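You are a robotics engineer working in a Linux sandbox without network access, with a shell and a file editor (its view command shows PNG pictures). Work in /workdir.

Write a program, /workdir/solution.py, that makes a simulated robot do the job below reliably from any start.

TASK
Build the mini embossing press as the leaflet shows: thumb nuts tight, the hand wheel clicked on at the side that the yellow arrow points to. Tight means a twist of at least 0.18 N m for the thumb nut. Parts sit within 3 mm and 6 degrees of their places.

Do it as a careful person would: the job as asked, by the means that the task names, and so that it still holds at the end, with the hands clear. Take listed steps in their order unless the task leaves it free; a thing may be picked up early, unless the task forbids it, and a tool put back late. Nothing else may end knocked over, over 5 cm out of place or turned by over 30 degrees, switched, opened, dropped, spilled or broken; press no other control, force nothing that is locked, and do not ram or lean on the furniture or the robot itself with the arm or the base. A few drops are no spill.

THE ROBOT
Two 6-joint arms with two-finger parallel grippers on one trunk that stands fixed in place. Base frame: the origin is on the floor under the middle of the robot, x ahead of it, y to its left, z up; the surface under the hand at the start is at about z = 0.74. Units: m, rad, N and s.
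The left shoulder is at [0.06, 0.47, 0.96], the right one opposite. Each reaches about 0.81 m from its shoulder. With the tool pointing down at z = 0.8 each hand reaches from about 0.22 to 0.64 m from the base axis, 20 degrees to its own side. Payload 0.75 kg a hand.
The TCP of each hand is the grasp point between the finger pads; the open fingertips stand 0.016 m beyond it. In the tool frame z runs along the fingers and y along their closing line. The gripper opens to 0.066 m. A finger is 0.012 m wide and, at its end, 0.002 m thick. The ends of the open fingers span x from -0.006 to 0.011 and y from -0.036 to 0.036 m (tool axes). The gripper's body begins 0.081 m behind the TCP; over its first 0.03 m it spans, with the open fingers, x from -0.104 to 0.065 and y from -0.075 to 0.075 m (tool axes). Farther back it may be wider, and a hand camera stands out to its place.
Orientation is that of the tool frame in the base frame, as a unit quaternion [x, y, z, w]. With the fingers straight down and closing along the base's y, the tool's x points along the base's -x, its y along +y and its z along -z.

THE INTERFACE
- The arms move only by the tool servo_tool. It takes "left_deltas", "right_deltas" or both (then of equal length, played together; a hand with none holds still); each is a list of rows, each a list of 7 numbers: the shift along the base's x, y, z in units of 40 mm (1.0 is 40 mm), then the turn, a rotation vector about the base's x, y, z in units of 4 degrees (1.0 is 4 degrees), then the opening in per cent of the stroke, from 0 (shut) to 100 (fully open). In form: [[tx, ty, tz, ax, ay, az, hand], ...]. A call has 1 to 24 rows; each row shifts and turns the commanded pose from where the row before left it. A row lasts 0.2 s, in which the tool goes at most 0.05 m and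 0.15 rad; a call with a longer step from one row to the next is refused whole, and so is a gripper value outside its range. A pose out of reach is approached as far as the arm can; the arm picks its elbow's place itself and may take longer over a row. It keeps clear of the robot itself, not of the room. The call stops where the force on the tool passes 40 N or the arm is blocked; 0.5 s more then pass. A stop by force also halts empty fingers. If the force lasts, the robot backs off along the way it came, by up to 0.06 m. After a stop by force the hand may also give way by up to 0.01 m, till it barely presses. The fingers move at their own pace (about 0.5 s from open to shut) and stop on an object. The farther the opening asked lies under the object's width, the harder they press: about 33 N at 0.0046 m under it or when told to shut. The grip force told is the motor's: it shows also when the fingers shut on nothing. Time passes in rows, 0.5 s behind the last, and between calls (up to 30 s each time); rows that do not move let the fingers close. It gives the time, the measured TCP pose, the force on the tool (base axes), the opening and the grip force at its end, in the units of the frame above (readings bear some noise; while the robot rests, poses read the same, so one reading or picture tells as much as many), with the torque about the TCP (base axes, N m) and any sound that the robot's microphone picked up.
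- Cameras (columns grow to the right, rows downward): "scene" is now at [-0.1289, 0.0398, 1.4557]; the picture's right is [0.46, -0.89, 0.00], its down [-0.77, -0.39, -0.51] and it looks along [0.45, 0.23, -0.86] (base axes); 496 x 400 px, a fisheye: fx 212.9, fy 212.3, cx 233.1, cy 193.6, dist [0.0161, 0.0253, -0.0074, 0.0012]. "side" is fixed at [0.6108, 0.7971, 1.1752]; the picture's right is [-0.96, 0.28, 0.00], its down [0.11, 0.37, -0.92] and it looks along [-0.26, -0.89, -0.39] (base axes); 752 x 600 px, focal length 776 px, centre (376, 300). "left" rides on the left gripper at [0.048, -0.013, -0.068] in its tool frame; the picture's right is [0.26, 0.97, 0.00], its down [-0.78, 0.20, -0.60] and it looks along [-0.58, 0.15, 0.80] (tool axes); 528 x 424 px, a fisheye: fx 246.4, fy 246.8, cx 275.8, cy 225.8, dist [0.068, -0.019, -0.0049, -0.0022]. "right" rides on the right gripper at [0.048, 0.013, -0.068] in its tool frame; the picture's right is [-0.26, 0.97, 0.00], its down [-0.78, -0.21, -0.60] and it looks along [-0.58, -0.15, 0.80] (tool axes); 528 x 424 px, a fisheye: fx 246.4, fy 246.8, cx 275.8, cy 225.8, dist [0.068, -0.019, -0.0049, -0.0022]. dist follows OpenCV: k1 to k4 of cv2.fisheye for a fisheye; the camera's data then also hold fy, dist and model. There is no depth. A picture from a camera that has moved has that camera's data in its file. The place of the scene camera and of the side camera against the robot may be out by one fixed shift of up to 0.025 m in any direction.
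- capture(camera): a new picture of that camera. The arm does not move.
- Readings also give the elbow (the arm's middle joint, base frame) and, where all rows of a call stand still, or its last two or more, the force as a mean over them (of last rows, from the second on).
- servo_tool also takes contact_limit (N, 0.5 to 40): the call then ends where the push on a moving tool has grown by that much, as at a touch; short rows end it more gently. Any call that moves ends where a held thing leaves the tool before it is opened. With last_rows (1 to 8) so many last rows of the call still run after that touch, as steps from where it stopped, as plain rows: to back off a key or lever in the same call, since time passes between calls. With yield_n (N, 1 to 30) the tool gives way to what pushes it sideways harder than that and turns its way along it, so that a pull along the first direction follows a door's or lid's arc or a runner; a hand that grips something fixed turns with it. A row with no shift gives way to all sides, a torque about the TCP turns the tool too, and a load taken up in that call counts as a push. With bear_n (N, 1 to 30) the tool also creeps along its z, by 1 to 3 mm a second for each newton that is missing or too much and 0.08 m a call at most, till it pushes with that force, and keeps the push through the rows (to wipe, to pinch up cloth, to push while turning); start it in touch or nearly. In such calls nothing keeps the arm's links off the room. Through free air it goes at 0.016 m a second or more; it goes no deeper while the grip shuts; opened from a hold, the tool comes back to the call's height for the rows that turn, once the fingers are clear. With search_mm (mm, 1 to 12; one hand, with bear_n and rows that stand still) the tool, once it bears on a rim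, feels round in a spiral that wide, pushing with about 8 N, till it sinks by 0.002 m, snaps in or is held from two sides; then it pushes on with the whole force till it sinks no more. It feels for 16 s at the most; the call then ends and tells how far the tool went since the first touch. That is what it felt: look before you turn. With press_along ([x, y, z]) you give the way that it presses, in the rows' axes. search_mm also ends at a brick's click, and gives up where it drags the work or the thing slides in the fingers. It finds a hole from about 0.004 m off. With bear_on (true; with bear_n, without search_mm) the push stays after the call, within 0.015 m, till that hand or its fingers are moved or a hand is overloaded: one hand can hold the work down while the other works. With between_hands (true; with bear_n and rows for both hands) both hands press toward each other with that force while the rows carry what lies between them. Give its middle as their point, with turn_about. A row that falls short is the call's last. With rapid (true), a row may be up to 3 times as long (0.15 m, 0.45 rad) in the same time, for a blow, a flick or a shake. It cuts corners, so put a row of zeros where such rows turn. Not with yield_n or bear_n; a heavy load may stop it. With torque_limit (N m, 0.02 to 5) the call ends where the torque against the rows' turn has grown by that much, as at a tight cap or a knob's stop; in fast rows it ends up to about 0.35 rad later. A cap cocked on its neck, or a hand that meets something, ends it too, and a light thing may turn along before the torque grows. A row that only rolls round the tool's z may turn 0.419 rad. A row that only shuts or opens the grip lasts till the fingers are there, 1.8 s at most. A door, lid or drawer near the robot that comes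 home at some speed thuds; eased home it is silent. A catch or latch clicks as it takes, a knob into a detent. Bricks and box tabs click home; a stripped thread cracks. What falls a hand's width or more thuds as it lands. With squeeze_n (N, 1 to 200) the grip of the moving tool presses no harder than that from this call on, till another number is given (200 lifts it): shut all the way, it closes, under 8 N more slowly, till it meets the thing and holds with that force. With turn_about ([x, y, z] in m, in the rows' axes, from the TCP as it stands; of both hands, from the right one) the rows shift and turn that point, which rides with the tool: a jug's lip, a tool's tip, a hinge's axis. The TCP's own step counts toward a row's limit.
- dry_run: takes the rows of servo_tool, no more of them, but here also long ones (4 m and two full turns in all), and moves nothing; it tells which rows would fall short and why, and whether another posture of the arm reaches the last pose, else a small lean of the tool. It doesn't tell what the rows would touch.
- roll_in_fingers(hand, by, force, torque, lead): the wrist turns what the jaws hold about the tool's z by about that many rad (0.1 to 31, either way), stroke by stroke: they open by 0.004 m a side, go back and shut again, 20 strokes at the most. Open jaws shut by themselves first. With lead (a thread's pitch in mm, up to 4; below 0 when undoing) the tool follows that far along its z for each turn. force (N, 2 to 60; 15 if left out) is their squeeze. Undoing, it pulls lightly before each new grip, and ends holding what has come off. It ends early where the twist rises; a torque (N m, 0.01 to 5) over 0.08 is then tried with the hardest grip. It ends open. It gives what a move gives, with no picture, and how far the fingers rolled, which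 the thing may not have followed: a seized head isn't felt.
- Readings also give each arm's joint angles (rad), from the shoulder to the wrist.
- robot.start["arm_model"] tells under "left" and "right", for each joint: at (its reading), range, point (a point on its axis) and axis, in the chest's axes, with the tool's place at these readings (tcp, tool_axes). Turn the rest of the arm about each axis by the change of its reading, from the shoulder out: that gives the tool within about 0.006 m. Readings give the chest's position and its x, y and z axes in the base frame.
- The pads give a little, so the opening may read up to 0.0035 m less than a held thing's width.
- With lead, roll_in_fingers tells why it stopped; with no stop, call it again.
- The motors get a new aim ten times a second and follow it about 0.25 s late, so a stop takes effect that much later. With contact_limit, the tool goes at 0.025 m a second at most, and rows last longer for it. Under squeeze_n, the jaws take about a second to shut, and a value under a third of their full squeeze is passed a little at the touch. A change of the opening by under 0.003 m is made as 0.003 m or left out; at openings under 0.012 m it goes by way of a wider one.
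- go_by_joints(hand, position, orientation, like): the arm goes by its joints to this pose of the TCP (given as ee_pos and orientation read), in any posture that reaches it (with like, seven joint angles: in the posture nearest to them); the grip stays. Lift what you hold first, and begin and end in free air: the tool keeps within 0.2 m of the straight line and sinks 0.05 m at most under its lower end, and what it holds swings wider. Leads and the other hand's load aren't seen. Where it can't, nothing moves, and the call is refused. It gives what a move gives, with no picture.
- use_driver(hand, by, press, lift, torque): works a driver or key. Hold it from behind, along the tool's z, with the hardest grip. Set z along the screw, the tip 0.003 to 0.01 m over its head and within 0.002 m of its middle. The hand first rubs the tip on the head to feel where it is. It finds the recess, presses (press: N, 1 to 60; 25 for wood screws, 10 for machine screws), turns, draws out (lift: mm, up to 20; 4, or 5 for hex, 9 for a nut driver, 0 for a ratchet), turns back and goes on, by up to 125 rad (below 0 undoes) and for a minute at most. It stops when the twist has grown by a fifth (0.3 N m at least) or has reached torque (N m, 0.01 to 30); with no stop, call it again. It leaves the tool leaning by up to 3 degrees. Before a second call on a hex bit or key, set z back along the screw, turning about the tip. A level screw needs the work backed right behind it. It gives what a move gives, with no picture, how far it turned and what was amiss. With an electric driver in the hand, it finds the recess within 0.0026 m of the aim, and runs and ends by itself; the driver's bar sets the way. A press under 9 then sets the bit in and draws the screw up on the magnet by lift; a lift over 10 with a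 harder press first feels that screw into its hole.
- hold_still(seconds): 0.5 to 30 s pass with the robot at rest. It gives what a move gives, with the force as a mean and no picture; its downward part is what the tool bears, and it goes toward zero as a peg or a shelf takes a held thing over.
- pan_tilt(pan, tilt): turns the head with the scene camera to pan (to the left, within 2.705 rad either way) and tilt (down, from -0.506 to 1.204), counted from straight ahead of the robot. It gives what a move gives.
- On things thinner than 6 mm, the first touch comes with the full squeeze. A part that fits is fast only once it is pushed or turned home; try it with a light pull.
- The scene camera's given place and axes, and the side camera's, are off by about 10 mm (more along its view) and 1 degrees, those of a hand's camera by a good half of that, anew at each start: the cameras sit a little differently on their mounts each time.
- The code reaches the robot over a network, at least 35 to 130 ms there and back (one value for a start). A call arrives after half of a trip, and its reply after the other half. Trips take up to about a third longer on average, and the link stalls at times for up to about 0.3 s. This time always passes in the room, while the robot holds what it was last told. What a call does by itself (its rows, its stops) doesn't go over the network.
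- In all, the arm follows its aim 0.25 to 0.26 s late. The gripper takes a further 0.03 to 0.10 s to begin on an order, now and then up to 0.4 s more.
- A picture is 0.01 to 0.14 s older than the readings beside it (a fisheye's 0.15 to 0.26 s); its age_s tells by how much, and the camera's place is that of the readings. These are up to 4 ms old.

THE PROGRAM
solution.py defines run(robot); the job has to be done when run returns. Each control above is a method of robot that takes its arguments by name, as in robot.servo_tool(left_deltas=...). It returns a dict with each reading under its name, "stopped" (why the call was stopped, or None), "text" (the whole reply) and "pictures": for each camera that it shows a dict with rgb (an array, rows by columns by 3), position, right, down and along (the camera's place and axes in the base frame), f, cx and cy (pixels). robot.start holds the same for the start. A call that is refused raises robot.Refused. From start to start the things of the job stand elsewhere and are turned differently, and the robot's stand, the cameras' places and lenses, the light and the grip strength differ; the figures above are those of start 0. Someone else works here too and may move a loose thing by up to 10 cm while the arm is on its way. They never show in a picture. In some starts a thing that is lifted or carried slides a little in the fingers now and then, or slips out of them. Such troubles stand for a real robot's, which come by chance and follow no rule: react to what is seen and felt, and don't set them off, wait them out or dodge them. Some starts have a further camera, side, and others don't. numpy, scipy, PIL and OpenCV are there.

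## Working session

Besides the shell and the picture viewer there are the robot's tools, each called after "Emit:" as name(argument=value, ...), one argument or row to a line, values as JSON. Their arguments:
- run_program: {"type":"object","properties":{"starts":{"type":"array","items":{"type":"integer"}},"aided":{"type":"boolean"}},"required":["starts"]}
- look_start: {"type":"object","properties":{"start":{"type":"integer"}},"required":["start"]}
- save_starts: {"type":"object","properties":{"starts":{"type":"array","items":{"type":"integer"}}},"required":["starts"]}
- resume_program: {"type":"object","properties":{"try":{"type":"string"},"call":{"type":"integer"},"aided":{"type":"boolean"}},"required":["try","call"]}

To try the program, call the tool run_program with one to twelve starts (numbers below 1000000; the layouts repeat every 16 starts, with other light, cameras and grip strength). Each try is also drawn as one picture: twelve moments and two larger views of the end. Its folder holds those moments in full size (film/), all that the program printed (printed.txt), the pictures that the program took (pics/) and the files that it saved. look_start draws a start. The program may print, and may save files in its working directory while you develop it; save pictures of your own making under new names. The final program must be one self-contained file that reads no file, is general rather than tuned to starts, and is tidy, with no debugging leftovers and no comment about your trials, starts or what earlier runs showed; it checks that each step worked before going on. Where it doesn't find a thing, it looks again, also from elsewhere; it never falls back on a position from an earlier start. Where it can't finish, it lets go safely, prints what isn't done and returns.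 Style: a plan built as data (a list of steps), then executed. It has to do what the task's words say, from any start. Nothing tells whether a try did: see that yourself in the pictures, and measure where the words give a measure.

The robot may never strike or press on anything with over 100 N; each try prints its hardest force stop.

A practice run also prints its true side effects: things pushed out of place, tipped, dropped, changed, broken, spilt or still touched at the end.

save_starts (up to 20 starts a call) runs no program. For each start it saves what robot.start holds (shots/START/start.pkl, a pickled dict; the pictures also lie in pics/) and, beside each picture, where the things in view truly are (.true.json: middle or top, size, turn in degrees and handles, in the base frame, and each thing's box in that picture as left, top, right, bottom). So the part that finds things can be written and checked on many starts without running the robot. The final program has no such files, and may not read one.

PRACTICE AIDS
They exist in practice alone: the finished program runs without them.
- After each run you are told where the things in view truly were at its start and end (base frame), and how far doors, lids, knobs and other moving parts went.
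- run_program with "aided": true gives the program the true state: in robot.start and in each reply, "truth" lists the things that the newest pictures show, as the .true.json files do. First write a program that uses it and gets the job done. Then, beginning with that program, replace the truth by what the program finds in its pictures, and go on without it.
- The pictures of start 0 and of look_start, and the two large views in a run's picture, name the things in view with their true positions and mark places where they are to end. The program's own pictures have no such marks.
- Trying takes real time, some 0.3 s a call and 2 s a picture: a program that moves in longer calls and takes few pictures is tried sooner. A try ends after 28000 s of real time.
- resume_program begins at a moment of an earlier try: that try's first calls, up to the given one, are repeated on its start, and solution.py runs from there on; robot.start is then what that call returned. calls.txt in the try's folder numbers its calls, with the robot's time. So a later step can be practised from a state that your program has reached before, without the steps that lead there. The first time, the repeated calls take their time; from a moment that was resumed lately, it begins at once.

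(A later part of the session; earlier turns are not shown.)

```bash
cd /workdir; ls; wc -l src/*.py; ls tries 2>/dev/null | tail -30
```

```text
__pycache__
build.sh
bundle.py
cal
cal0.py
cal10.pkl
colours.npy
crop.py
dev.py
dry.py
e1.py
e2.py
e3.py
e4.py
e5.py
ed.py
grid0.py
harness.py
kin0.py
lag.pkl
lg.py
lib0.py
mont.py
o1.txt
o2.txt
o3.txt
old_b_shapes.py
old_c_vision.py
old_d_arm.py
pics
plot.py
pv.py
runs
shots
solution.py
src
src_021
start0
t1.py
t10.py
t11.py
t12.py
t13.py
t14.py
t15.py
t16.py
t17.py
t18.py
t19.py
t2.py
t20.py
t21.py
t22.py
t23.py
t24.py
t25.py
t26.py
t27.py
t28.py
t29.py
t3.py
t30.py
t31.py
t32.py
t33.py
t34.py
t35.py
t36.py
t37.py
t38.py
t39.py
t4.py
t40.py
t41.py
t42.py
t43.py
t44.py
t45.py
t46.py
t47.py
t48.py
t49.py
t5.py
t50.py
t51.py
t52.py
t53.py
t54.py
t55.py
t56.py
t57.py
t58.py
t59.py
t6.py
t60.py
t7.py
t8.py
t9.py
trims.pkl
v
vis0.py
x1.py
x2.py
x3.py
x4.py
x5.py
x6.py
x7.py
   246 src/a_geometry.py
   180 src/b_shapes.py
   284 src/c_vision.py
   129 src/d_arm.py
   184 src/e_hand.py
   121 src/f_search.py
   217 src/g_cell.py
   193 src/h_survey.py
   212 src/i_grips.py
   135 src/j_handle.py
   215 src/k_fit.py
   254 src/l_press.py
    79 src/m_plan.py
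  2449 total
```

```bash
cd /workdir; cat src/a_geometry.py src/b_shapes.py src/c_vision.py
```

```text
import collections
import contextlib
import functools
import itertools

import cv2
import numpy as np
from scipy.spatial import cKDTree
from scipy.spatial.transform import Rotation

MM = 0.001
DEG = np.pi / 180
X, Y, Z = np.eye(3)
HANDS = ("left", "right")
BOARD_TOP = 0.749
TABLE_TOP = 0.740


# ---------------------------------------------------------------- rigid motions

def unit(v):
    v = np.asarray(v, float)
    return v / (np.linalg.norm(v, axis=-1, keepdims=True) + 1e-12)


def cross(a, b):
    return a[..., [1, 2, 0]] * b[..., [2, 0, 1]] - a[..., [2, 0, 1]] * b[..., [1, 2, 0]]


def dot(a, b):
    return (a * b).sum(-1)


def rot(v):
    """Rotation matrix of a rotation vector."""
    return cv2.Rodrigues(np.array(v, float))[0]


def rotvec(R):
    return Rotation.from_matrix(R).as_rotvec()


def pose(p=(0, 0, 0), R=None):
    T = np.eye(4)
    T[:3, 3] = p
    if R is not None:
        T[:3, :3] = R
    return T


def inv(T):
    return pose(-T[:3, 3] @ T[:3, :3], T[:3, :3].T)


def apply(T, points):
    return points @ T[:3, :3].T + T[:3, 3]


def shifted(T, shift):
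    return pose(T[:3, 3] + shift, T[:3, :3])


def backed(T, distance):
    return shifted(T, -T[:3, 2] * distance)


def nudged(T, step):
    """T shifted by step[:3] and turned about its own origin by step[3:], in world axes."""
    return pose(T[:3, 3] + step[:3], rot(step[3:]) @ T[:3, :3])


def between(A, B):
    """The step that nudges A into B."""
    return np.r_[B[:3, 3] - A[:3, 3], rotvec(B[:3, :3] @ A[:3, :3].T)]


def apart(A, B):
    """Distance and angle between two poses."""
    step = between(A, B)
    return np.linalg.norm(step[:3]), np.linalg.norm(step[3:])


def angle(a, b):
    return np.arccos(np.clip(dot(unit(a), unit(b)), -1, 1))


def turn_to(a, b):
    """The smallest rotation that takes direction a to direction b."""
    axis = cross(unit(a), unit(b))
    if np.linalg.norm(axis) < 1e-9:
        axis = cross(unit(a), np.eye(3)[np.argmin(np.abs(a))])
    return rot(unit(axis) * angle(a, b))


def sigmas(shift, turn):
    """Information matrix of a pose known to `shift` metres and `turn` radians."""
    return np.diag(1 / np.r_[np.ones(3) * shift, np.ones(3) * turn] ** 2)


# ---------------------------------------------------------------- shapes

OUTER, ROUND, MARK, BLIND = range(4)
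PLANES = 14


class Shape:
    """A rigid body, described in millimetres: sampled edges to look for in pictures,
    and convex solids that hide and bump into other things. It looks the same when turned about its axle.

    An edge sample has a point on the axis of its fillet, a tangent, the normals of
    the two faces that meet there, the fillet's radius and the colour it belongs to."""

    def __init__(self, colour, spacing=2.5, axle=0 * Z):
        self.colour, self.spacing, self.axle = colour, spacing, axle
        self.samples, self.solids = [], []

    def line(self, a, b, n1, n2, radius=0.0, kind=OUTER, colour=None):
        a, b, n1, n2 = (np.array(v, float) for v in (a, b, n1, n2))
        length = np.linalg.norm(b - a)
        count = max(1, int(length / self.spacing + 0.377))
        inset = (n1 + n2) * radius / (1 + dot(n1, n2)) if kind == OUTER else 0
        for t in (np.arange(count) + 0.5) / count:
            self.samples.append([*(a + (b - a) * t - inset), *unit(b - a), *n1, *n2, radius,
                                 length / count, kind, COLOURS.index(colour or self.colour)])

    def solid(self, normals, offsets, centre, reach):
        pad = PLANES - len(offsets)
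        self.solids.append((np.pad(np.array(normals, float), ((0, pad), (0, 0)), "edge"),
                            np.pad(np.array(offsets, float), (0, pad), "edge"), centre, reach))

    def block(self, low, high):
        low, high = np.array(low, float), np.array(high, float)
        self.solid(np.r_[np.eye(3), -np.eye(3)], np.r_[high, -low], (low + high) / 2,
                   np.linalg.norm(high - low) / 2)

    def prism(self, corners, axis, low, high, radius=0.0, kind=OUTER):
        """Edges of an extruded outline, given anticlockwise about the axis."""
        up, u, v = np.roll(np.eye(3), -axis, 0)
        points = [a * u + b * v for a, b in corners]
        ahead = points[1:] + points[:1]
        faces = [unit(cross(b - a, up)) for a, b in zip(points, ahead)]
        for a, b, face, before in zip(points, ahead, faces, faces[-1:] + faces[:-1]):
            trim = unit(b - a) * min(radius, np.linalg.norm(b - a) / 4)
            self.line(a + trim + up * low, b - trim + up * low, face, -up, radius, kind)
            self.line(a + trim + up * high, b - trim + up * high, face, up, radius, kind)
            if dot(face, before) < 0.5:
                convex = dot(cross(before, face), up) > 0
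                self.line(a + up * (low + radius), a + up * (high - radius), before, face,
                          radius * convex, kind)

    def box(self, low, high, radius=0.0, kind=OUTER):
        (x0, y0, z0), (x1, y1, z1) = low, high
        self.prism([(x0, y0), (x1, y0), (x1, y1), (x0, y1)], 2, z0, z1, radius, kind)
        self.block(low, high)

    def taper(self, low, high):
        """The solid between two level rectangles, each given as (z, x0, x1, y0, y1)."""
        a, b = (np.array([(x0, y0, z), (x1, y0, z), (x1, y1, z), (x0, y1, z)], float)
                for z, x0, x1, y0, y1 in (low, high))
        faces = unit(cross(np.roll(a, -1, 0) - a, b - a))
        for k in range(4):
            self.line(a[k], b[k], faces[k - 1], faces[k], kind=BLIND)
            self.line(b[k - 1], b[k], faces[k - 1], Z, kind=BLIND)
        centre = (a.mean(0) + b.mean(0)) / 2
        self.solid([*faces, Z, -Z], [*dot(faces, a), high[0], -low[0]], centre,
                   np.linalg.norm(np.r_[a, b] - centre, axis=1).max())

    def circle(self, centre, up, size, radius=0.0, kind=OUTER, colour=None):
        """The rim of a round face that looks along `up`, or a ring marked on that face."""
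        centre, up = np.array(centre, float), np.array(up, float)
        u = unit(cross(up, np.eye(3)[np.argmin(np.abs(up))]))
        v = cross(up, u)
        count = max(12, int(2 * np.pi * size / self.spacing + 0.377))
        for a in np.arange(count) * 2 * np.pi / count:
            out = u * np.cos(a) + v * np.sin(a)
            half = cross(up, out) * np.pi * size / count
            point = centre + out * size
            self.line(point - half, point + half, up if kind == MARK else out, up, radius, kind, colour)

    def rod(self, a, b, size, radius=0.0, ends=(True, True), colour=None):
        a, b = np.array(a, float), np.array(b, float)
        up = unit(b - a)
        for side in (X, -X):
            self.line(a + up * radius, b - up * radius, side, side, size, ROUND, colour)
        for centre, face, wanted in zip((a, b), (-up, up), ends):
            if wanted:
                self.circle(centre, face, size, radius, OUTER, colour)
        u = unit(cross(up, np.eye(3)[np.argmin(np.abs(up))]))
        sides = [rot(up * k * np.pi / 6) @ u for k in range(12)]
        self.solid(sides + [up, -up], [dot(n, a) + size * 0.97 for n in sides] + [dot(up, b), -dot(up, a)],
                   (a + b) / 2, np.hypot(size, np.linalg.norm(b - a) / 2))

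    def done(self):
        s = np.array(self.samples)
        self.point, self.tangent, self.n1, self.n2 = s[:, :3] * MM, s[:, 3:6], s[:, 6:9], s[:, 9:12]
        self.radius, self.length = s[:, 12] * MM, s[:, 13] * MM
        self.kind, self.paint = s[:, 14].astype(int), s[:, 15].astype(int)
        normals, offsets, centres, reaches = (np.array(v) for v in zip(*self.solids))
        self.convex = Solids(normals, offsets * MM, centres * MM, reaches * MM)
        hard = (self.kind != MARK) & (self.radius < 6 * MM)
        self.hull, self.girth = self.point[hard], self.radius[hard]
        self.middle = (self.hull.min(0) + self.hull.max(0)) / 2
        self.reach = (np.linalg.norm(self.hull - self.middle, axis=1) + self.girth).max()
        return self


class Solids:
    """A set of convex solids, each a list of planes with a sphere round it."""

    def __init__(self, normals, offsets, centres, reaches):
        self.normals, self.offsets, self.centres, self.reaches = normals, offsets, centres, reaches

    def moved(self, T, grow=0.0):
        normals = self.normals @ T[:3, :3].T
        return Solids(normals, self.offsets + normals @ T[:3, 3] + grow,
                      apply(T, self.centres), self.reaches + 2 * grow)

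    @staticmethod
    def joined(sets):
        return Solids(*(np.concatenate([getattr(s, field) for s in sets])
                        for field in ("normals", "offsets", "centres", "reaches")))

    def hit(self, eye, points):
        """For the ray from eye to each point, the share of its length at which it first meets a solid."""
        rays, to = points - eye, self.centres - eye
        along = unit(rays) @ to.T
        i, j = np.nonzero((dot(to, to) - along ** 2 < self.reaches ** 2) & (along > -self.reaches))
        slope = np.einsum("pkd,pd->pk", self.normals[j], rays[i])
        slope[np.abs(slope) < 1e-12] = 1e-12
        t = (self.offsets - self.normals @ eye)[j] / slope
        enter = np.where(slope < 0, t, 0).max(1, initial=0)
        leave = np.where(slope > 0, t, np.inf).min(1, initial=np.inf)
        first = np.full(len(points), np.inf)
        np.minimum.at(first, i, np.where(enter < leave, enter, np.inf))
        return first

    def contain(self, points):
        return (np.einsum("skd,...d->...sk", self.normals, points) <= self.offsets).all(-1).any(-1)

    def distance(self, points, girth, limit):
        """The least distance from the points (balls of that girth) to the solids, at most limit."""
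        girth = np.broadcast_to(girth, len(points))
        gap2 = dot(points, points)[:, None] - 2 * points @ self.centres.T + dot(self.centres, self.centres)
        i, j = np.nonzero(gap2 < (self.reaches + limit + girth[:, None]) ** 2)
        outside = np.einsum("pkd,pd->pk", self.normals[j], points[i]) - self.offsets[j]
        return (outside.max(1, initial=-1) - girth[i]).min(initial=limit)
# ---------------------------------------------------------------- the parts, in millimetres

# Each colour as logarithms of red / green, blue / green and brightness, against the grey board:
# their means, their spreads and their correlations.
PALETTE = {
    "teal": ((-0.70, 0.01, -0.40), (0.096, 0.022, 0.26), (-0.21, -0.18, 0.12)),
    "cream": ((0.01, -0.09, 0.17), (0.066, 0.032, 0.22), (-0.75, -0.65, 0.54)),
    "brass": ((0.26, -0.90, -0.66), (0.090, 0.220, 0.31), (-0.70, -0.74, 0.52)),
    "pink": ((0.69, 0.26, -0.35), (0.110, 0.058, 0.36), (0.55, -0.45, 0.10)),
    "black": ((0.04, 0.00, -1.05), (0.038, 0.025, 0.33), (0.10, -0.14, -0.10)),
    "steel": ((0.04, 0.00, -0.18), (0.169, 0.024, 0.33), (0.19, -0.39, -0.03)),
    "yellow": ((0.05, -0.84, 0.01), (0.059, 0.143, 0.20), (-0.77, -0.34, 0.37)),
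    "wood": ((0.18, -0.31, -0.10), (0.054, 0.041, 0.24), (-0.66, -0.61, 0.49)),
    "board": ((0.00, 0.00, 0.07), (0.021, 0.012, 0.17), (0.20, -0.28, -0.14)),
    "wall": ((0.86, 0.11, -0.64), (0.063, 0.032, 0.24), (-0.20, -0.55, 0.24)),
}
COLOURS = list(PALETTE)
SIDES = (-1, 1)
STUDS = [(i * 27, j * 48) for j in SIDES for i in SIDES]
STUD_TOP = 95.3
PLATE = np.array([86, 68]) * MM


def rounded(x, y, r):
    """Outline of a rectangle with round corners."""
    return [(sx * (x - r) + r * np.cos(a), sy * (y - r) + r * np.sin(a))
            for k, (sx, sy) in enumerate(((1, 1), (-1, 1), (-1, -1), (1, -1)))
            for a in (k + np.linspace(0, 1, 5)) * np.pi / 2]


def board_shape():
    """Origin on top, in the middle."""
    s = Shape("board", 8)
    s.box((-160, -330, -9), (160, 330, 0))
    return s.done()


def furniture_shape():
    """The table and the beam that carries the arms, in the robot's frame."""
    s = Shape("wood", 5000)
    s.box((150, -1000, 700), (1200, 1000, TABLE_TOP / MM))
    s.box((-200, -700, 700), (150, 700, 900))
    return s.done()


def cradles_shape():
    """The wooden rails on the board, in the board's frame."""
    s = Shape("wood", 4)
    for side in SIDES:
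        for x, y, dx, dy, height in ((85, -160 + side * 26, 35, 4, 17), (-101 + side * 17, 195, 3, 30, 7),
                                     (-101 + side * 17, -185, 3, 30, 7), (-25 + side * 25, -273, 3, 14, 9)):
            s.box((x - dx, y - dy, 0), (x + dx, y + dy, height))
    return s.done()


def leaflet_shape():
    s = Shape("cream", 10)
    s.box((0, -210, 0), (1, 210, 297))
    return s.done()


def base_shape():
    """Origin on top of the plate. The arrow points along -y."""
    s = Shape("teal", 4)
    s.prism(rounded(86, 68, 10), 2, -15.5, 0, 1.5)
    s.block((-85, -67, -15.5), (85, 67, 0))
    for x, y in STUDS:
        s.rod((x, y, 0), (x, y, STUD_TOP - 1), 3, 0, (True, False), "steel")
        s.circle((x, y, STUD_TOP), Z, 3, 1.2, colour="steel")
    for x in (-65, -33, 33, 65):
        s.rod((x, 0, 0), (x, 0, 16), 4, 1.2, colour="steel")
    arrow = [(5.1, -33.8), (5.1, -47.8), (12.6, -47.8), (0, -63.1), (-12.6, -47.8), (-5.1, -47.8), (-5.1, -33.8)]
    for a, b in zip(arrow, arrow[1:] + arrow[:1]):
        s.line((a[0] - 63, a[1], 0), (b[0] - 63, b[1], 0), Z, Z, 0, MARK, "yellow")
    return s.done()


def frame_shape():
    s = Shape("teal", 3)
    x, y, z, slot, floor = 36.9, 9.1, 78, 6.44, 14
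    s.prism([(0, -x), (z, -x), (z, -slot), (floor, -slot), (floor, slot), (z, slot), (z, x), (0, x)], 1, -y, y, 1)
    s.block((-x, -y, 0), (-slot, y, z))
    s.block((slot, -y, 0), (x, y, z))
    s.block((-slot, -y, 0), (slot, y, floor))
    for side in SIDES:
        s.circle((side * 27, 0, z), Z, 3.65, kind=MARK)
        s.circle((side * 27, 0, 0), -Z, 3.65, kind=MARK)
    return s.done()


def block_shape():
    s = Shape("brass", 1.8)
    s.box((-5.85, -9.55, -12.25), (5.85, 9.55, 12.25), 0.6)
    s.box((-10.3, 9.55, -8.2), (10.3, 11.96, 8.2), 0.6)
    s.box((-10.3, -11.96, -8.2), (10.3, -9.55, 8.2), 0.6)
    return s.done()


def bed_shape():
    s = Shape("cream", 3)
    s.box((-29, -26, 0), (29, 26, 35.7), 2)
    for side in SIDES:
        s.circle((side * 16, 0, 35.7), Z, 4.5, kind=MARK)
        s.circle((side * 16, 0, 0), -Z, 4.5, kind=MARK)
    return s.done()


def roller_shape(colour, shafts, spigot=None):
    s = Shape(colour, axle=Y)
    s.rod(-Y * 33.7, Y * 33.7, 16, 0.7)
    for side, end in zip((-Y, Y), shafts):
        s.rod(side * 33.7, side * 38, 8.5, 0.3, (False, True), "steel")
        s.rod(side * 38, side * end, 5.92, 0.4, (False, True), "steel")
    if spigot:
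        s.rod(-Y * shafts[0], -Y * spigot, 4.35, 0.5, (False, True))
    return s.done()


def bridge_shape():
    s = Shape("cream", 3)
    s.prism(rounded(37.2, 58.3, 5.4), 2, 0, 10, 1.2)
    s.block((-37.2, -58.3, 0), (37.2, 58.3, 10))
    s.box((-6.6, -14.9, 7), (6.6, 14.9, 24.7), 2)
    for side in SIDES:
        s.box((-5.65, side * 48 - 7.7, -19), (5.65, side * 48 + 7.7, 2), 0.7)
    for x, y in STUDS:
        s.circle((x, y, 10), Z, 3.6, kind=MARK)
        s.circle((x, y, 0), -Z, 3.6, kind=MARK)
    return s.done()


def nut_shape():
    s = Shape("pink", 2, axle=Z)
    s.rod(-Z * 3.2, Z * 7.5, 12.5)
    s.rod(-Z * 7.5, -Z * 3.2, 7, 0.3, (True, False))
    for side in (Z, -Z):
        s.circle(side * 7.5, side, 2.95, kind=MARK)
    return s.done()


def wheel_shape():
    """Origin at the mouth of the bore, which opens towards +y."""
    s = Shape("pink", axle=Y)
    s.rod(-Y * 28, -Y * 8.1, 26.7, 0.5)
    s.rod(-Y * 8.1, 0 * Y, 11, 0.5, (False, True))
    s.circle(0 * Y, Y, 4.76, kind=MARK)
    return s.done()


def finger_shape():
    """The finger on the tool's +y side, with the gripper shut."""
    s = Shape("black", 4)
    cuts = ((16, -1, 9.5, 0, 2), (0, -6.5, 12, 1.7, 9), (-20, -14, 16, 3.7, 17), (-38, -21, 22, 5.1, 25.5),
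            (-52, -26, 30, 6.1, 27), (-74, -22, 22, 7.5, 27))
    for end, root in zip(cuts, cuts[1:]):
        s.taper(root, end)
    return s.done()


def palm_shape():
    """The left gripper behind its fingers; the right one is its mirror image."""
    s = Shape("black", 12)
    for low, high in (((-19, -76, -98), (19, 76, -74)), ((-38, -22, -132), (14, 22, -86)),
                      ((-114, -23, -135), (-38, 23, -95)), ((19, -29, -92), (62, -3, -72)),
                      ((-42, -42, -230), (42, 42, -132))):
        s.box(low, high)
    return s.done()


def forearm_shape():
    """Origin at the wrist, x away from the elbow."""
    s = Shape("black", 25)
    s.box((-330, -38, -38), (35, 38, 38))
    return s.done()


SHAPES = dict(furniture=furniture_shape(), board=board_shape(), cradles=cradles_shape(), leaflet=leaflet_shape(), base=base_shape(),
              frame=frame_shape(), block=block_shape(), bed=bed_shape(), rubber=roller_shape("black", (56, 56)),
              steel=roller_shape("steel", (63.6, 56), 76.2), bridge=bridge_shape(), nut=nut_shape(),
              wheel=wheel_shape(), finger=finger_shape(), palm=palm_shape(), forearm=forearm_shape())
# ---------------------------------------------------------------- pictures

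USUAL_GREY = np.array([175.0, 158, 155])
GRAZING = 0.12


def tones(rgb, grey):
    logs = np.log((rgb / grey * 170 + 8) / 178)
    return np.stack([logs[..., 0] - logs[..., 1], logs[..., 2] - logs[..., 1], logs.mean(-1)], -1)


def told_camera(picture):
    axes = np.array([picture["right"], picture["down"], picture["along"]]).T
    return pose(picture["position"], Rotation.from_matrix(axes).as_matrix())


class View:
    """One picture with the camera's lens, and its pose T as far as it is known."""

    size = 6

    def __init__(self, picture, arm=None):
        self.image = np.ascontiguousarray(picture["rgb"], np.uint8)
        self.focal = np.array([picture["f"], picture.get("fy", picture["f"])])
        self.centre = np.array([picture["cx"], picture["cy"]])
        self.dist = picture.get("dist") if picture.get("model") == "fisheye" else None
        lit = cv2.morphologyEx((self.smooth().max(2) > 9).astype(np.uint8), cv2.MORPH_OPEN, np.ones((5, 5)))
        disc = cv2.fillConvexPoly(np.zeros_like(lit), cv2.convexHull(cv2.findNonZero(lit)), 1)
        self.valid = cv2.erode(disc, np.ones((9, 9)), borderValue=0) > 0
        self.T, self.arm, self.hiders = told_camera(picture), arm, []
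        self.info = sigmas(0.2 * MM, 0.05 * DEG)
        if arm:
            self.q = arm.joints(self.T @ inv(arm.mount))
            self.T = arm.camera(self.q)
        self.sort_colours(arm.grey if arm else USUAL_GREY)

    def smooth(self):
        return cv2.GaussianBlur(self.image.astype(np.float32), (0, 0), 0.8)

    def sort_colours(self, grey):
        """Work out how likely each pixel is to show each colour of the palette."""
        seen, odds = tones(self.smooth(), grey.astype(np.float32)), []
        for mean, spread, (a, b, c) in PALETTE.values():
            root = np.linalg.cholesky(np.array([[1, a, b], [a, 1, c], [b, c, 1]]) * np.outer(spread, spread))
            off = cv2.transform(seen, np.linalg.solve(root, np.c_[np.eye(3), np.negative(mean)]))
            odds.append((1 + dot(off, off) / 8) ** -5.5 / np.float32(np.linalg.det(root)))
        scale = 255 / sum(odds)
        self.odds = np.stack([(p * scale).astype(np.uint8) for p in odds], -1)

    def tie(self):
        """How far the view is from where its arm's readings put it."""
        return between(self.arm.camera(self.q), self.T), [(self, np.eye(6)), (self.arm, -self.arm.sway(self.q))]

    def move(self, step):
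        self.T = nudged(self.T, step)

    def bent(self, theta):
        if self.dist is None:
            return np.tan(theta)
        k, t2 = self.dist, theta * theta
        return theta * (1 + t2 * (k[0] + t2 * (k[1] + t2 * (k[2] + t2 * k[3]))))

    def pixels(self, local):
        off = np.hypot(local[..., 0], local[..., 1]) + 1e-12
        theta = np.arctan2(off, local[..., 2])
        bent = np.where(theta < 1.35, self.bent(np.minimum(theta, 1.35)), 10)
        return local[..., :2] * (bent / off)[..., None] * self.focal + self.centre

    def project(self, points):
        return self.pixels((points - self.T[:3, 3]) @ self.T[:3, :3])

    def rays(self, pixels):
        """Unit rays through the pixels, in the camera's axes."""
        flat = (pixels - self.centre) / self.focal
        off = np.linalg.norm(flat, axis=-1) + 1e-12
        table = np.linspace(0, 1.35, 600)
        theta = np.interp(off, self.bent(table), table)
        return np.concatenate([flat * (np.sin(theta) / off)[..., None], np.cos(theta)[..., None]], -1)

    def cell(self, pixels):
        """Row and column of the nearest pixel in the picture."""
        u = np.clip(pixels, 0, np.array(self.valid.shape[::-1]) - 1).round().astype(int)
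        return u[..., 1], u[..., 0]

    def sees(self, points, others=()):
        """Which of the points are in the picture, with nothing in front of them."""
        seen = self.valid[self.cell(self.project(points))]
        hiders = self.hiders + [other.solids(0.3 * MM) for other in others]
        if hiders:
            seen[seen] = Solids.joined(hiders).hit(self.T[:3, 3], points[seen]) > 1
        return seen

    def sample(self, pixels):
        u = pixels.astype(np.float32)
        return cv2.remap(self.image, u[..., 0], u[..., 1], cv2.INTER_LINEAR,
                         borderMode=cv2.BORDER_REPLICATE).astype(np.float32)

    def chance(self, pixels, paint):
        """How likely the pixels are to show those colours."""
        return self.odds[(*self.cell(pixels), paint)] / 255


class Body:
    """A shape at a pose T. In a fit it is tied to `prior` as strongly as `info` says, and takes its riders along."""

    size = 6

    def __init__(self, kind, T, info=None):
        self.kind, self.shape, self.T, self.prior, self.info = kind, SHAPES[kind], T, T, info
        self.carrier, self.riders = None, []

    def loosen(self, shift, turn):
        self.prior, self.info = self.T, sigmas(shift, turn)
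        return self

    def tie(self):
        return between(self.prior, self.T), [(self, np.eye(6))]

    def put(self, T):
        for rider in self.riders:
            rider.T = T @ inv(self.T) @ rider.T
        self.T = T

    def move(self, step):
        axle = self.T[:3, :3] @ self.shape.axle
        self.put(nudged(self.T, step - np.r_[0 * Z, axle * (axle @ step[3:])]))

    def ride(self, carrier):
        if self.carrier:
            self.carrier.riders.remove(self)
        self.carrier = carrier
        if carrier:
            carrier.riders.append(self)

    def solids(self, grow=0.0):
        return self.shape.convex.moved(self.T, grow)

    def hull(self):
        return apply(self.T, self.shape.hull)

    def middle(self):
        return apply(self.T, self.shape.middle)


def outline(view, body):
    """The edge samples of a body that face the camera: their numbers, their places
    in the body's frame, their outward directions and whether they lie on its silhouette."""
    s = body.shape
    sight = s.point - apply(inv(body.T), view.T[:3, 3])
    look = unit(sight)
    face1, face2 = -dot(s.n1, look), -dot(s.n2, look)
    side = cross(s.tangent, look)
    slant = np.linalg.norm(side, axis=1)
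    side /= slant[:, None] + 1e-9
    rod = s.kind == ROUND
    ridge = unit(s.n1 + s.n2)
    side *= np.where(rod, s.n1[:, 0], np.sign(dot(side, ridge)))[:, None]
    sine = np.clip(s.radius / (np.linalg.norm(sight, axis=1) * slant + 1e-9), 0, 0.9)[:, None]
    side = side * np.sqrt(1 - sine ** 2) - unit(look - s.tangent * dot(look, s.tangent)[:, None]) * sine
    flatter, fuller = np.minimum(face1, face2), np.maximum(face1, face2)
    rim = ((flatter <= GRAZING) & (fuller > 2 * GRAZING)) | rod
    crease = flatter > np.where(s.kind == MARK, 0.25, GRAZING)
    k = np.nonzero((rim | crease) & (slant > 0.25) & (s.kind != BLIND))[0]
    out = np.where(rim[:, None], side, ridge)[k]
    return k, s.point[k] + out * s.radius[k, None], out, rim[k]


class Edges:
    """The edges of one body as seen in one view."""

    def __init__(self, view, body, others=()):
        self.view, self.body = view, body
        k, place, out, rim = outline(view, body)
        world, eye = apply(body.T, place), view.T[:3, 3]
        lifted = world + out @ body.T[:3, :3].T * 0.5 * MM
        keep = body.solids(-0.25 * MM).hit(eye, lifted) > 1
        facing = keep.sum()
        keep &= view.sees(lifted + unit(eye - lifted) * 1.5 * MM, [other for other in others if other is not body])
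        self.hidden = facing - keep.sum()
        self.k, self.place, self.out, self.rim = k[keep], place[keep], out[keep], rim[keep]
        self.weight = self.strength = self.share = self.offset = np.zeros(len(self.k))

    def search(self, reach):
        """Look across each predicted edge for the nearest good edge in the picture."""
        view, s, k = self.view, self.body.shape, self.k
        if not len(k):
            return
        R = self.body.T[:3, :3]
        world = apply(self.body.T, self.place)
        self.pixels = pixels = view.project(world)
        run = view.project(world + s.tangent[k] @ R.T * s.length[k, None]) - pixels
        along = unit(run)
        across = along[:, ::-1] * [1, -1]
        across *= np.where(dot(across, view.project(world + self.out @ R.T * MM) - pixels) < 0, -1, 1)[:, None]
        pitch = 0.5 if reach <= 6 else 1.0
        lead = int(1 / pitch)
        steps = np.arange(-reach - 1 - pitch, reach + 1 + 1.5 * pitch, pitch)
        line = pixels[:, None] + across[:, None] * steps[:, None]
        profile = sum(view.sample(line + along[:, None] * t) for t in (-1.2, 0, 1.2)) / 3
        rise = profile[:, 2 * lead:] - profile[:, :-2 * lead]
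        level = profile[:, lead:-lead].mean(2) + 30
        slope = np.sqrt(dot(rise, rise) / 3 + dot(rise, rise) - rise.sum(2) ** 2 / 3)
        left, peak, right = slope[:, :-2], slope[:, 1:-1], slope[:, 2:]
        steps, line = steps[lead + 1:-lead - 1], line[:, lead + 1:-lead - 1]
        contrast = (peak / level[:, 1:-1]) ** 2
        paint = s.paint[k, None]
        inner, outer = (view.chance(line + across[:, None] * t, paint) for t in (-2, 2))
        fits = np.where(self.rim[:, None], (0.1 + 0.9 * inner) * (1 - 0.4 * outer),
                        0.6 * (0.1 + 0.9 * np.maximum(inner, outer)))
        fits = np.where(paint == COLOURS.index("steel"), 0.7, fits)
        good = contrast / (contrast + 0.06 ** 2) * contrast ** 0.15 * fits * ((peak >= left) & (peak > right))
        best = (good / (1 + (steps / (0.6 * reach)) ** 2)).argmax(1)
        at = np.arange(len(k)), best
        bend = np.minimum(left[at] - 2 * peak[at] + right[at], -1e-6)
        self.offset = steps[best] + pitch * np.clip(0.5 * (left[at] - right[at]) / bend, -0.5, 0.5)
        found = pixels + across * self.offset[:, None]
        self.found = found
        self.plane = unit(cross(view.rays(found), view.rays(found + along / 2)))
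        sharp = self.rim | (s.kind[k] == MARK)
        self.share = np.minimum(np.linalg.norm(run, axis=1) / 4, 1) \
            * np.where(sharp, 1, np.where(s.radius[k] > 0.8 * MM, 0.05, 0.25))
        self.strength = np.minimum(good[at] / 0.3, 1)
        self.weight = self.share * self.strength

    def errors(self):
        """Distances in pixels from the edges found, and how they change as the points move."""
        world = apply(self.body.T, self.place)
        sight = world - self.view.T[:3, 3]
        slope = self.plane @ self.view.T[:3, :3].T * (self.view.focal[0] / np.linalg.norm(sight, axis=1))[:, None]
        return dot(slope, sight), slope, world

    def support(self):
        """How much of the expected outline is there, how much was expected, and how much is hidden."""
        if not len(self.k):
            return 0.0, 0.0, 0.0
        return ((self.weight / (1 + (self.errors()[0] / 1.2) ** 4)).sum(), self.share.sum(),
                self.hidden * self.share.mean())


def settle(sightings, free, scale):
    """One robust Gauss-Newton step of the free views, bodies and arms."""
    ends = np.cumsum([thing.size for thing in free])
    slot = {thing: slice(end - thing.size, end) for thing, end in zip(free, ends)}
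    H, g = np.zeros((ends[-1],) * 2), np.zeros(ends[-1])

    def add(error, weighted, parts):
        parts = [(slot[thing], J) for thing, J in parts if thing in slot]
        for own, J in parts:
            left = weighted(J.T)
            g[own] += left @ error
            for other, K in parts:
                H[own, other] += left @ K

    for thing in free:
        error, parts = thing.tie()
        add(error, lambda Jt: Jt @ thing.info, parts)
    for seen in sightings:
        if len(seen.k):
            error, slope, world = seen.errors()
            weight = seen.weight / (1 + (error / scale) ** 2) ** 2 / max(0.6, scale / 2) ** 2
            add(error, lambda Jt: Jt * weight,
                [(thing, sign * np.hstack([slope, cross(world - thing.T[:3, 3], slope)]))
                 for thing, sign in ((seen.body, 1), (seen.body.carrier, 1), (seen.view, -1)) if thing in slot])
    step = -np.linalg.solve(H, g)
    for thing in free:
        thing.move(step[slot[thing]])


def fit(views, bodies, free, reaches, others=()):
    """Move the free views, bodies and arms until the bodies' edges match the pictures."""
    for reach in reaches:
        sightings = [Edges(view, body, others) for view in views for body in bodies]
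        for seen in sightings:
            seen.search(reach)
        for scale in (0.7, 0.4, 0.3):
            settle(sightings, free, max(reach * scale, 0.9))
    return sightings


def match(sightings, body=None):
    """The share of the expected edges that are there, counted cautiously when few are in view."""
    found, expected, hidden = sum((np.array(seen.support()) for seen in sightings if body in (None, seen.body)),
                                  np.zeros(3))
    return found / max(expected + 3, 0.25 * hidden)
```

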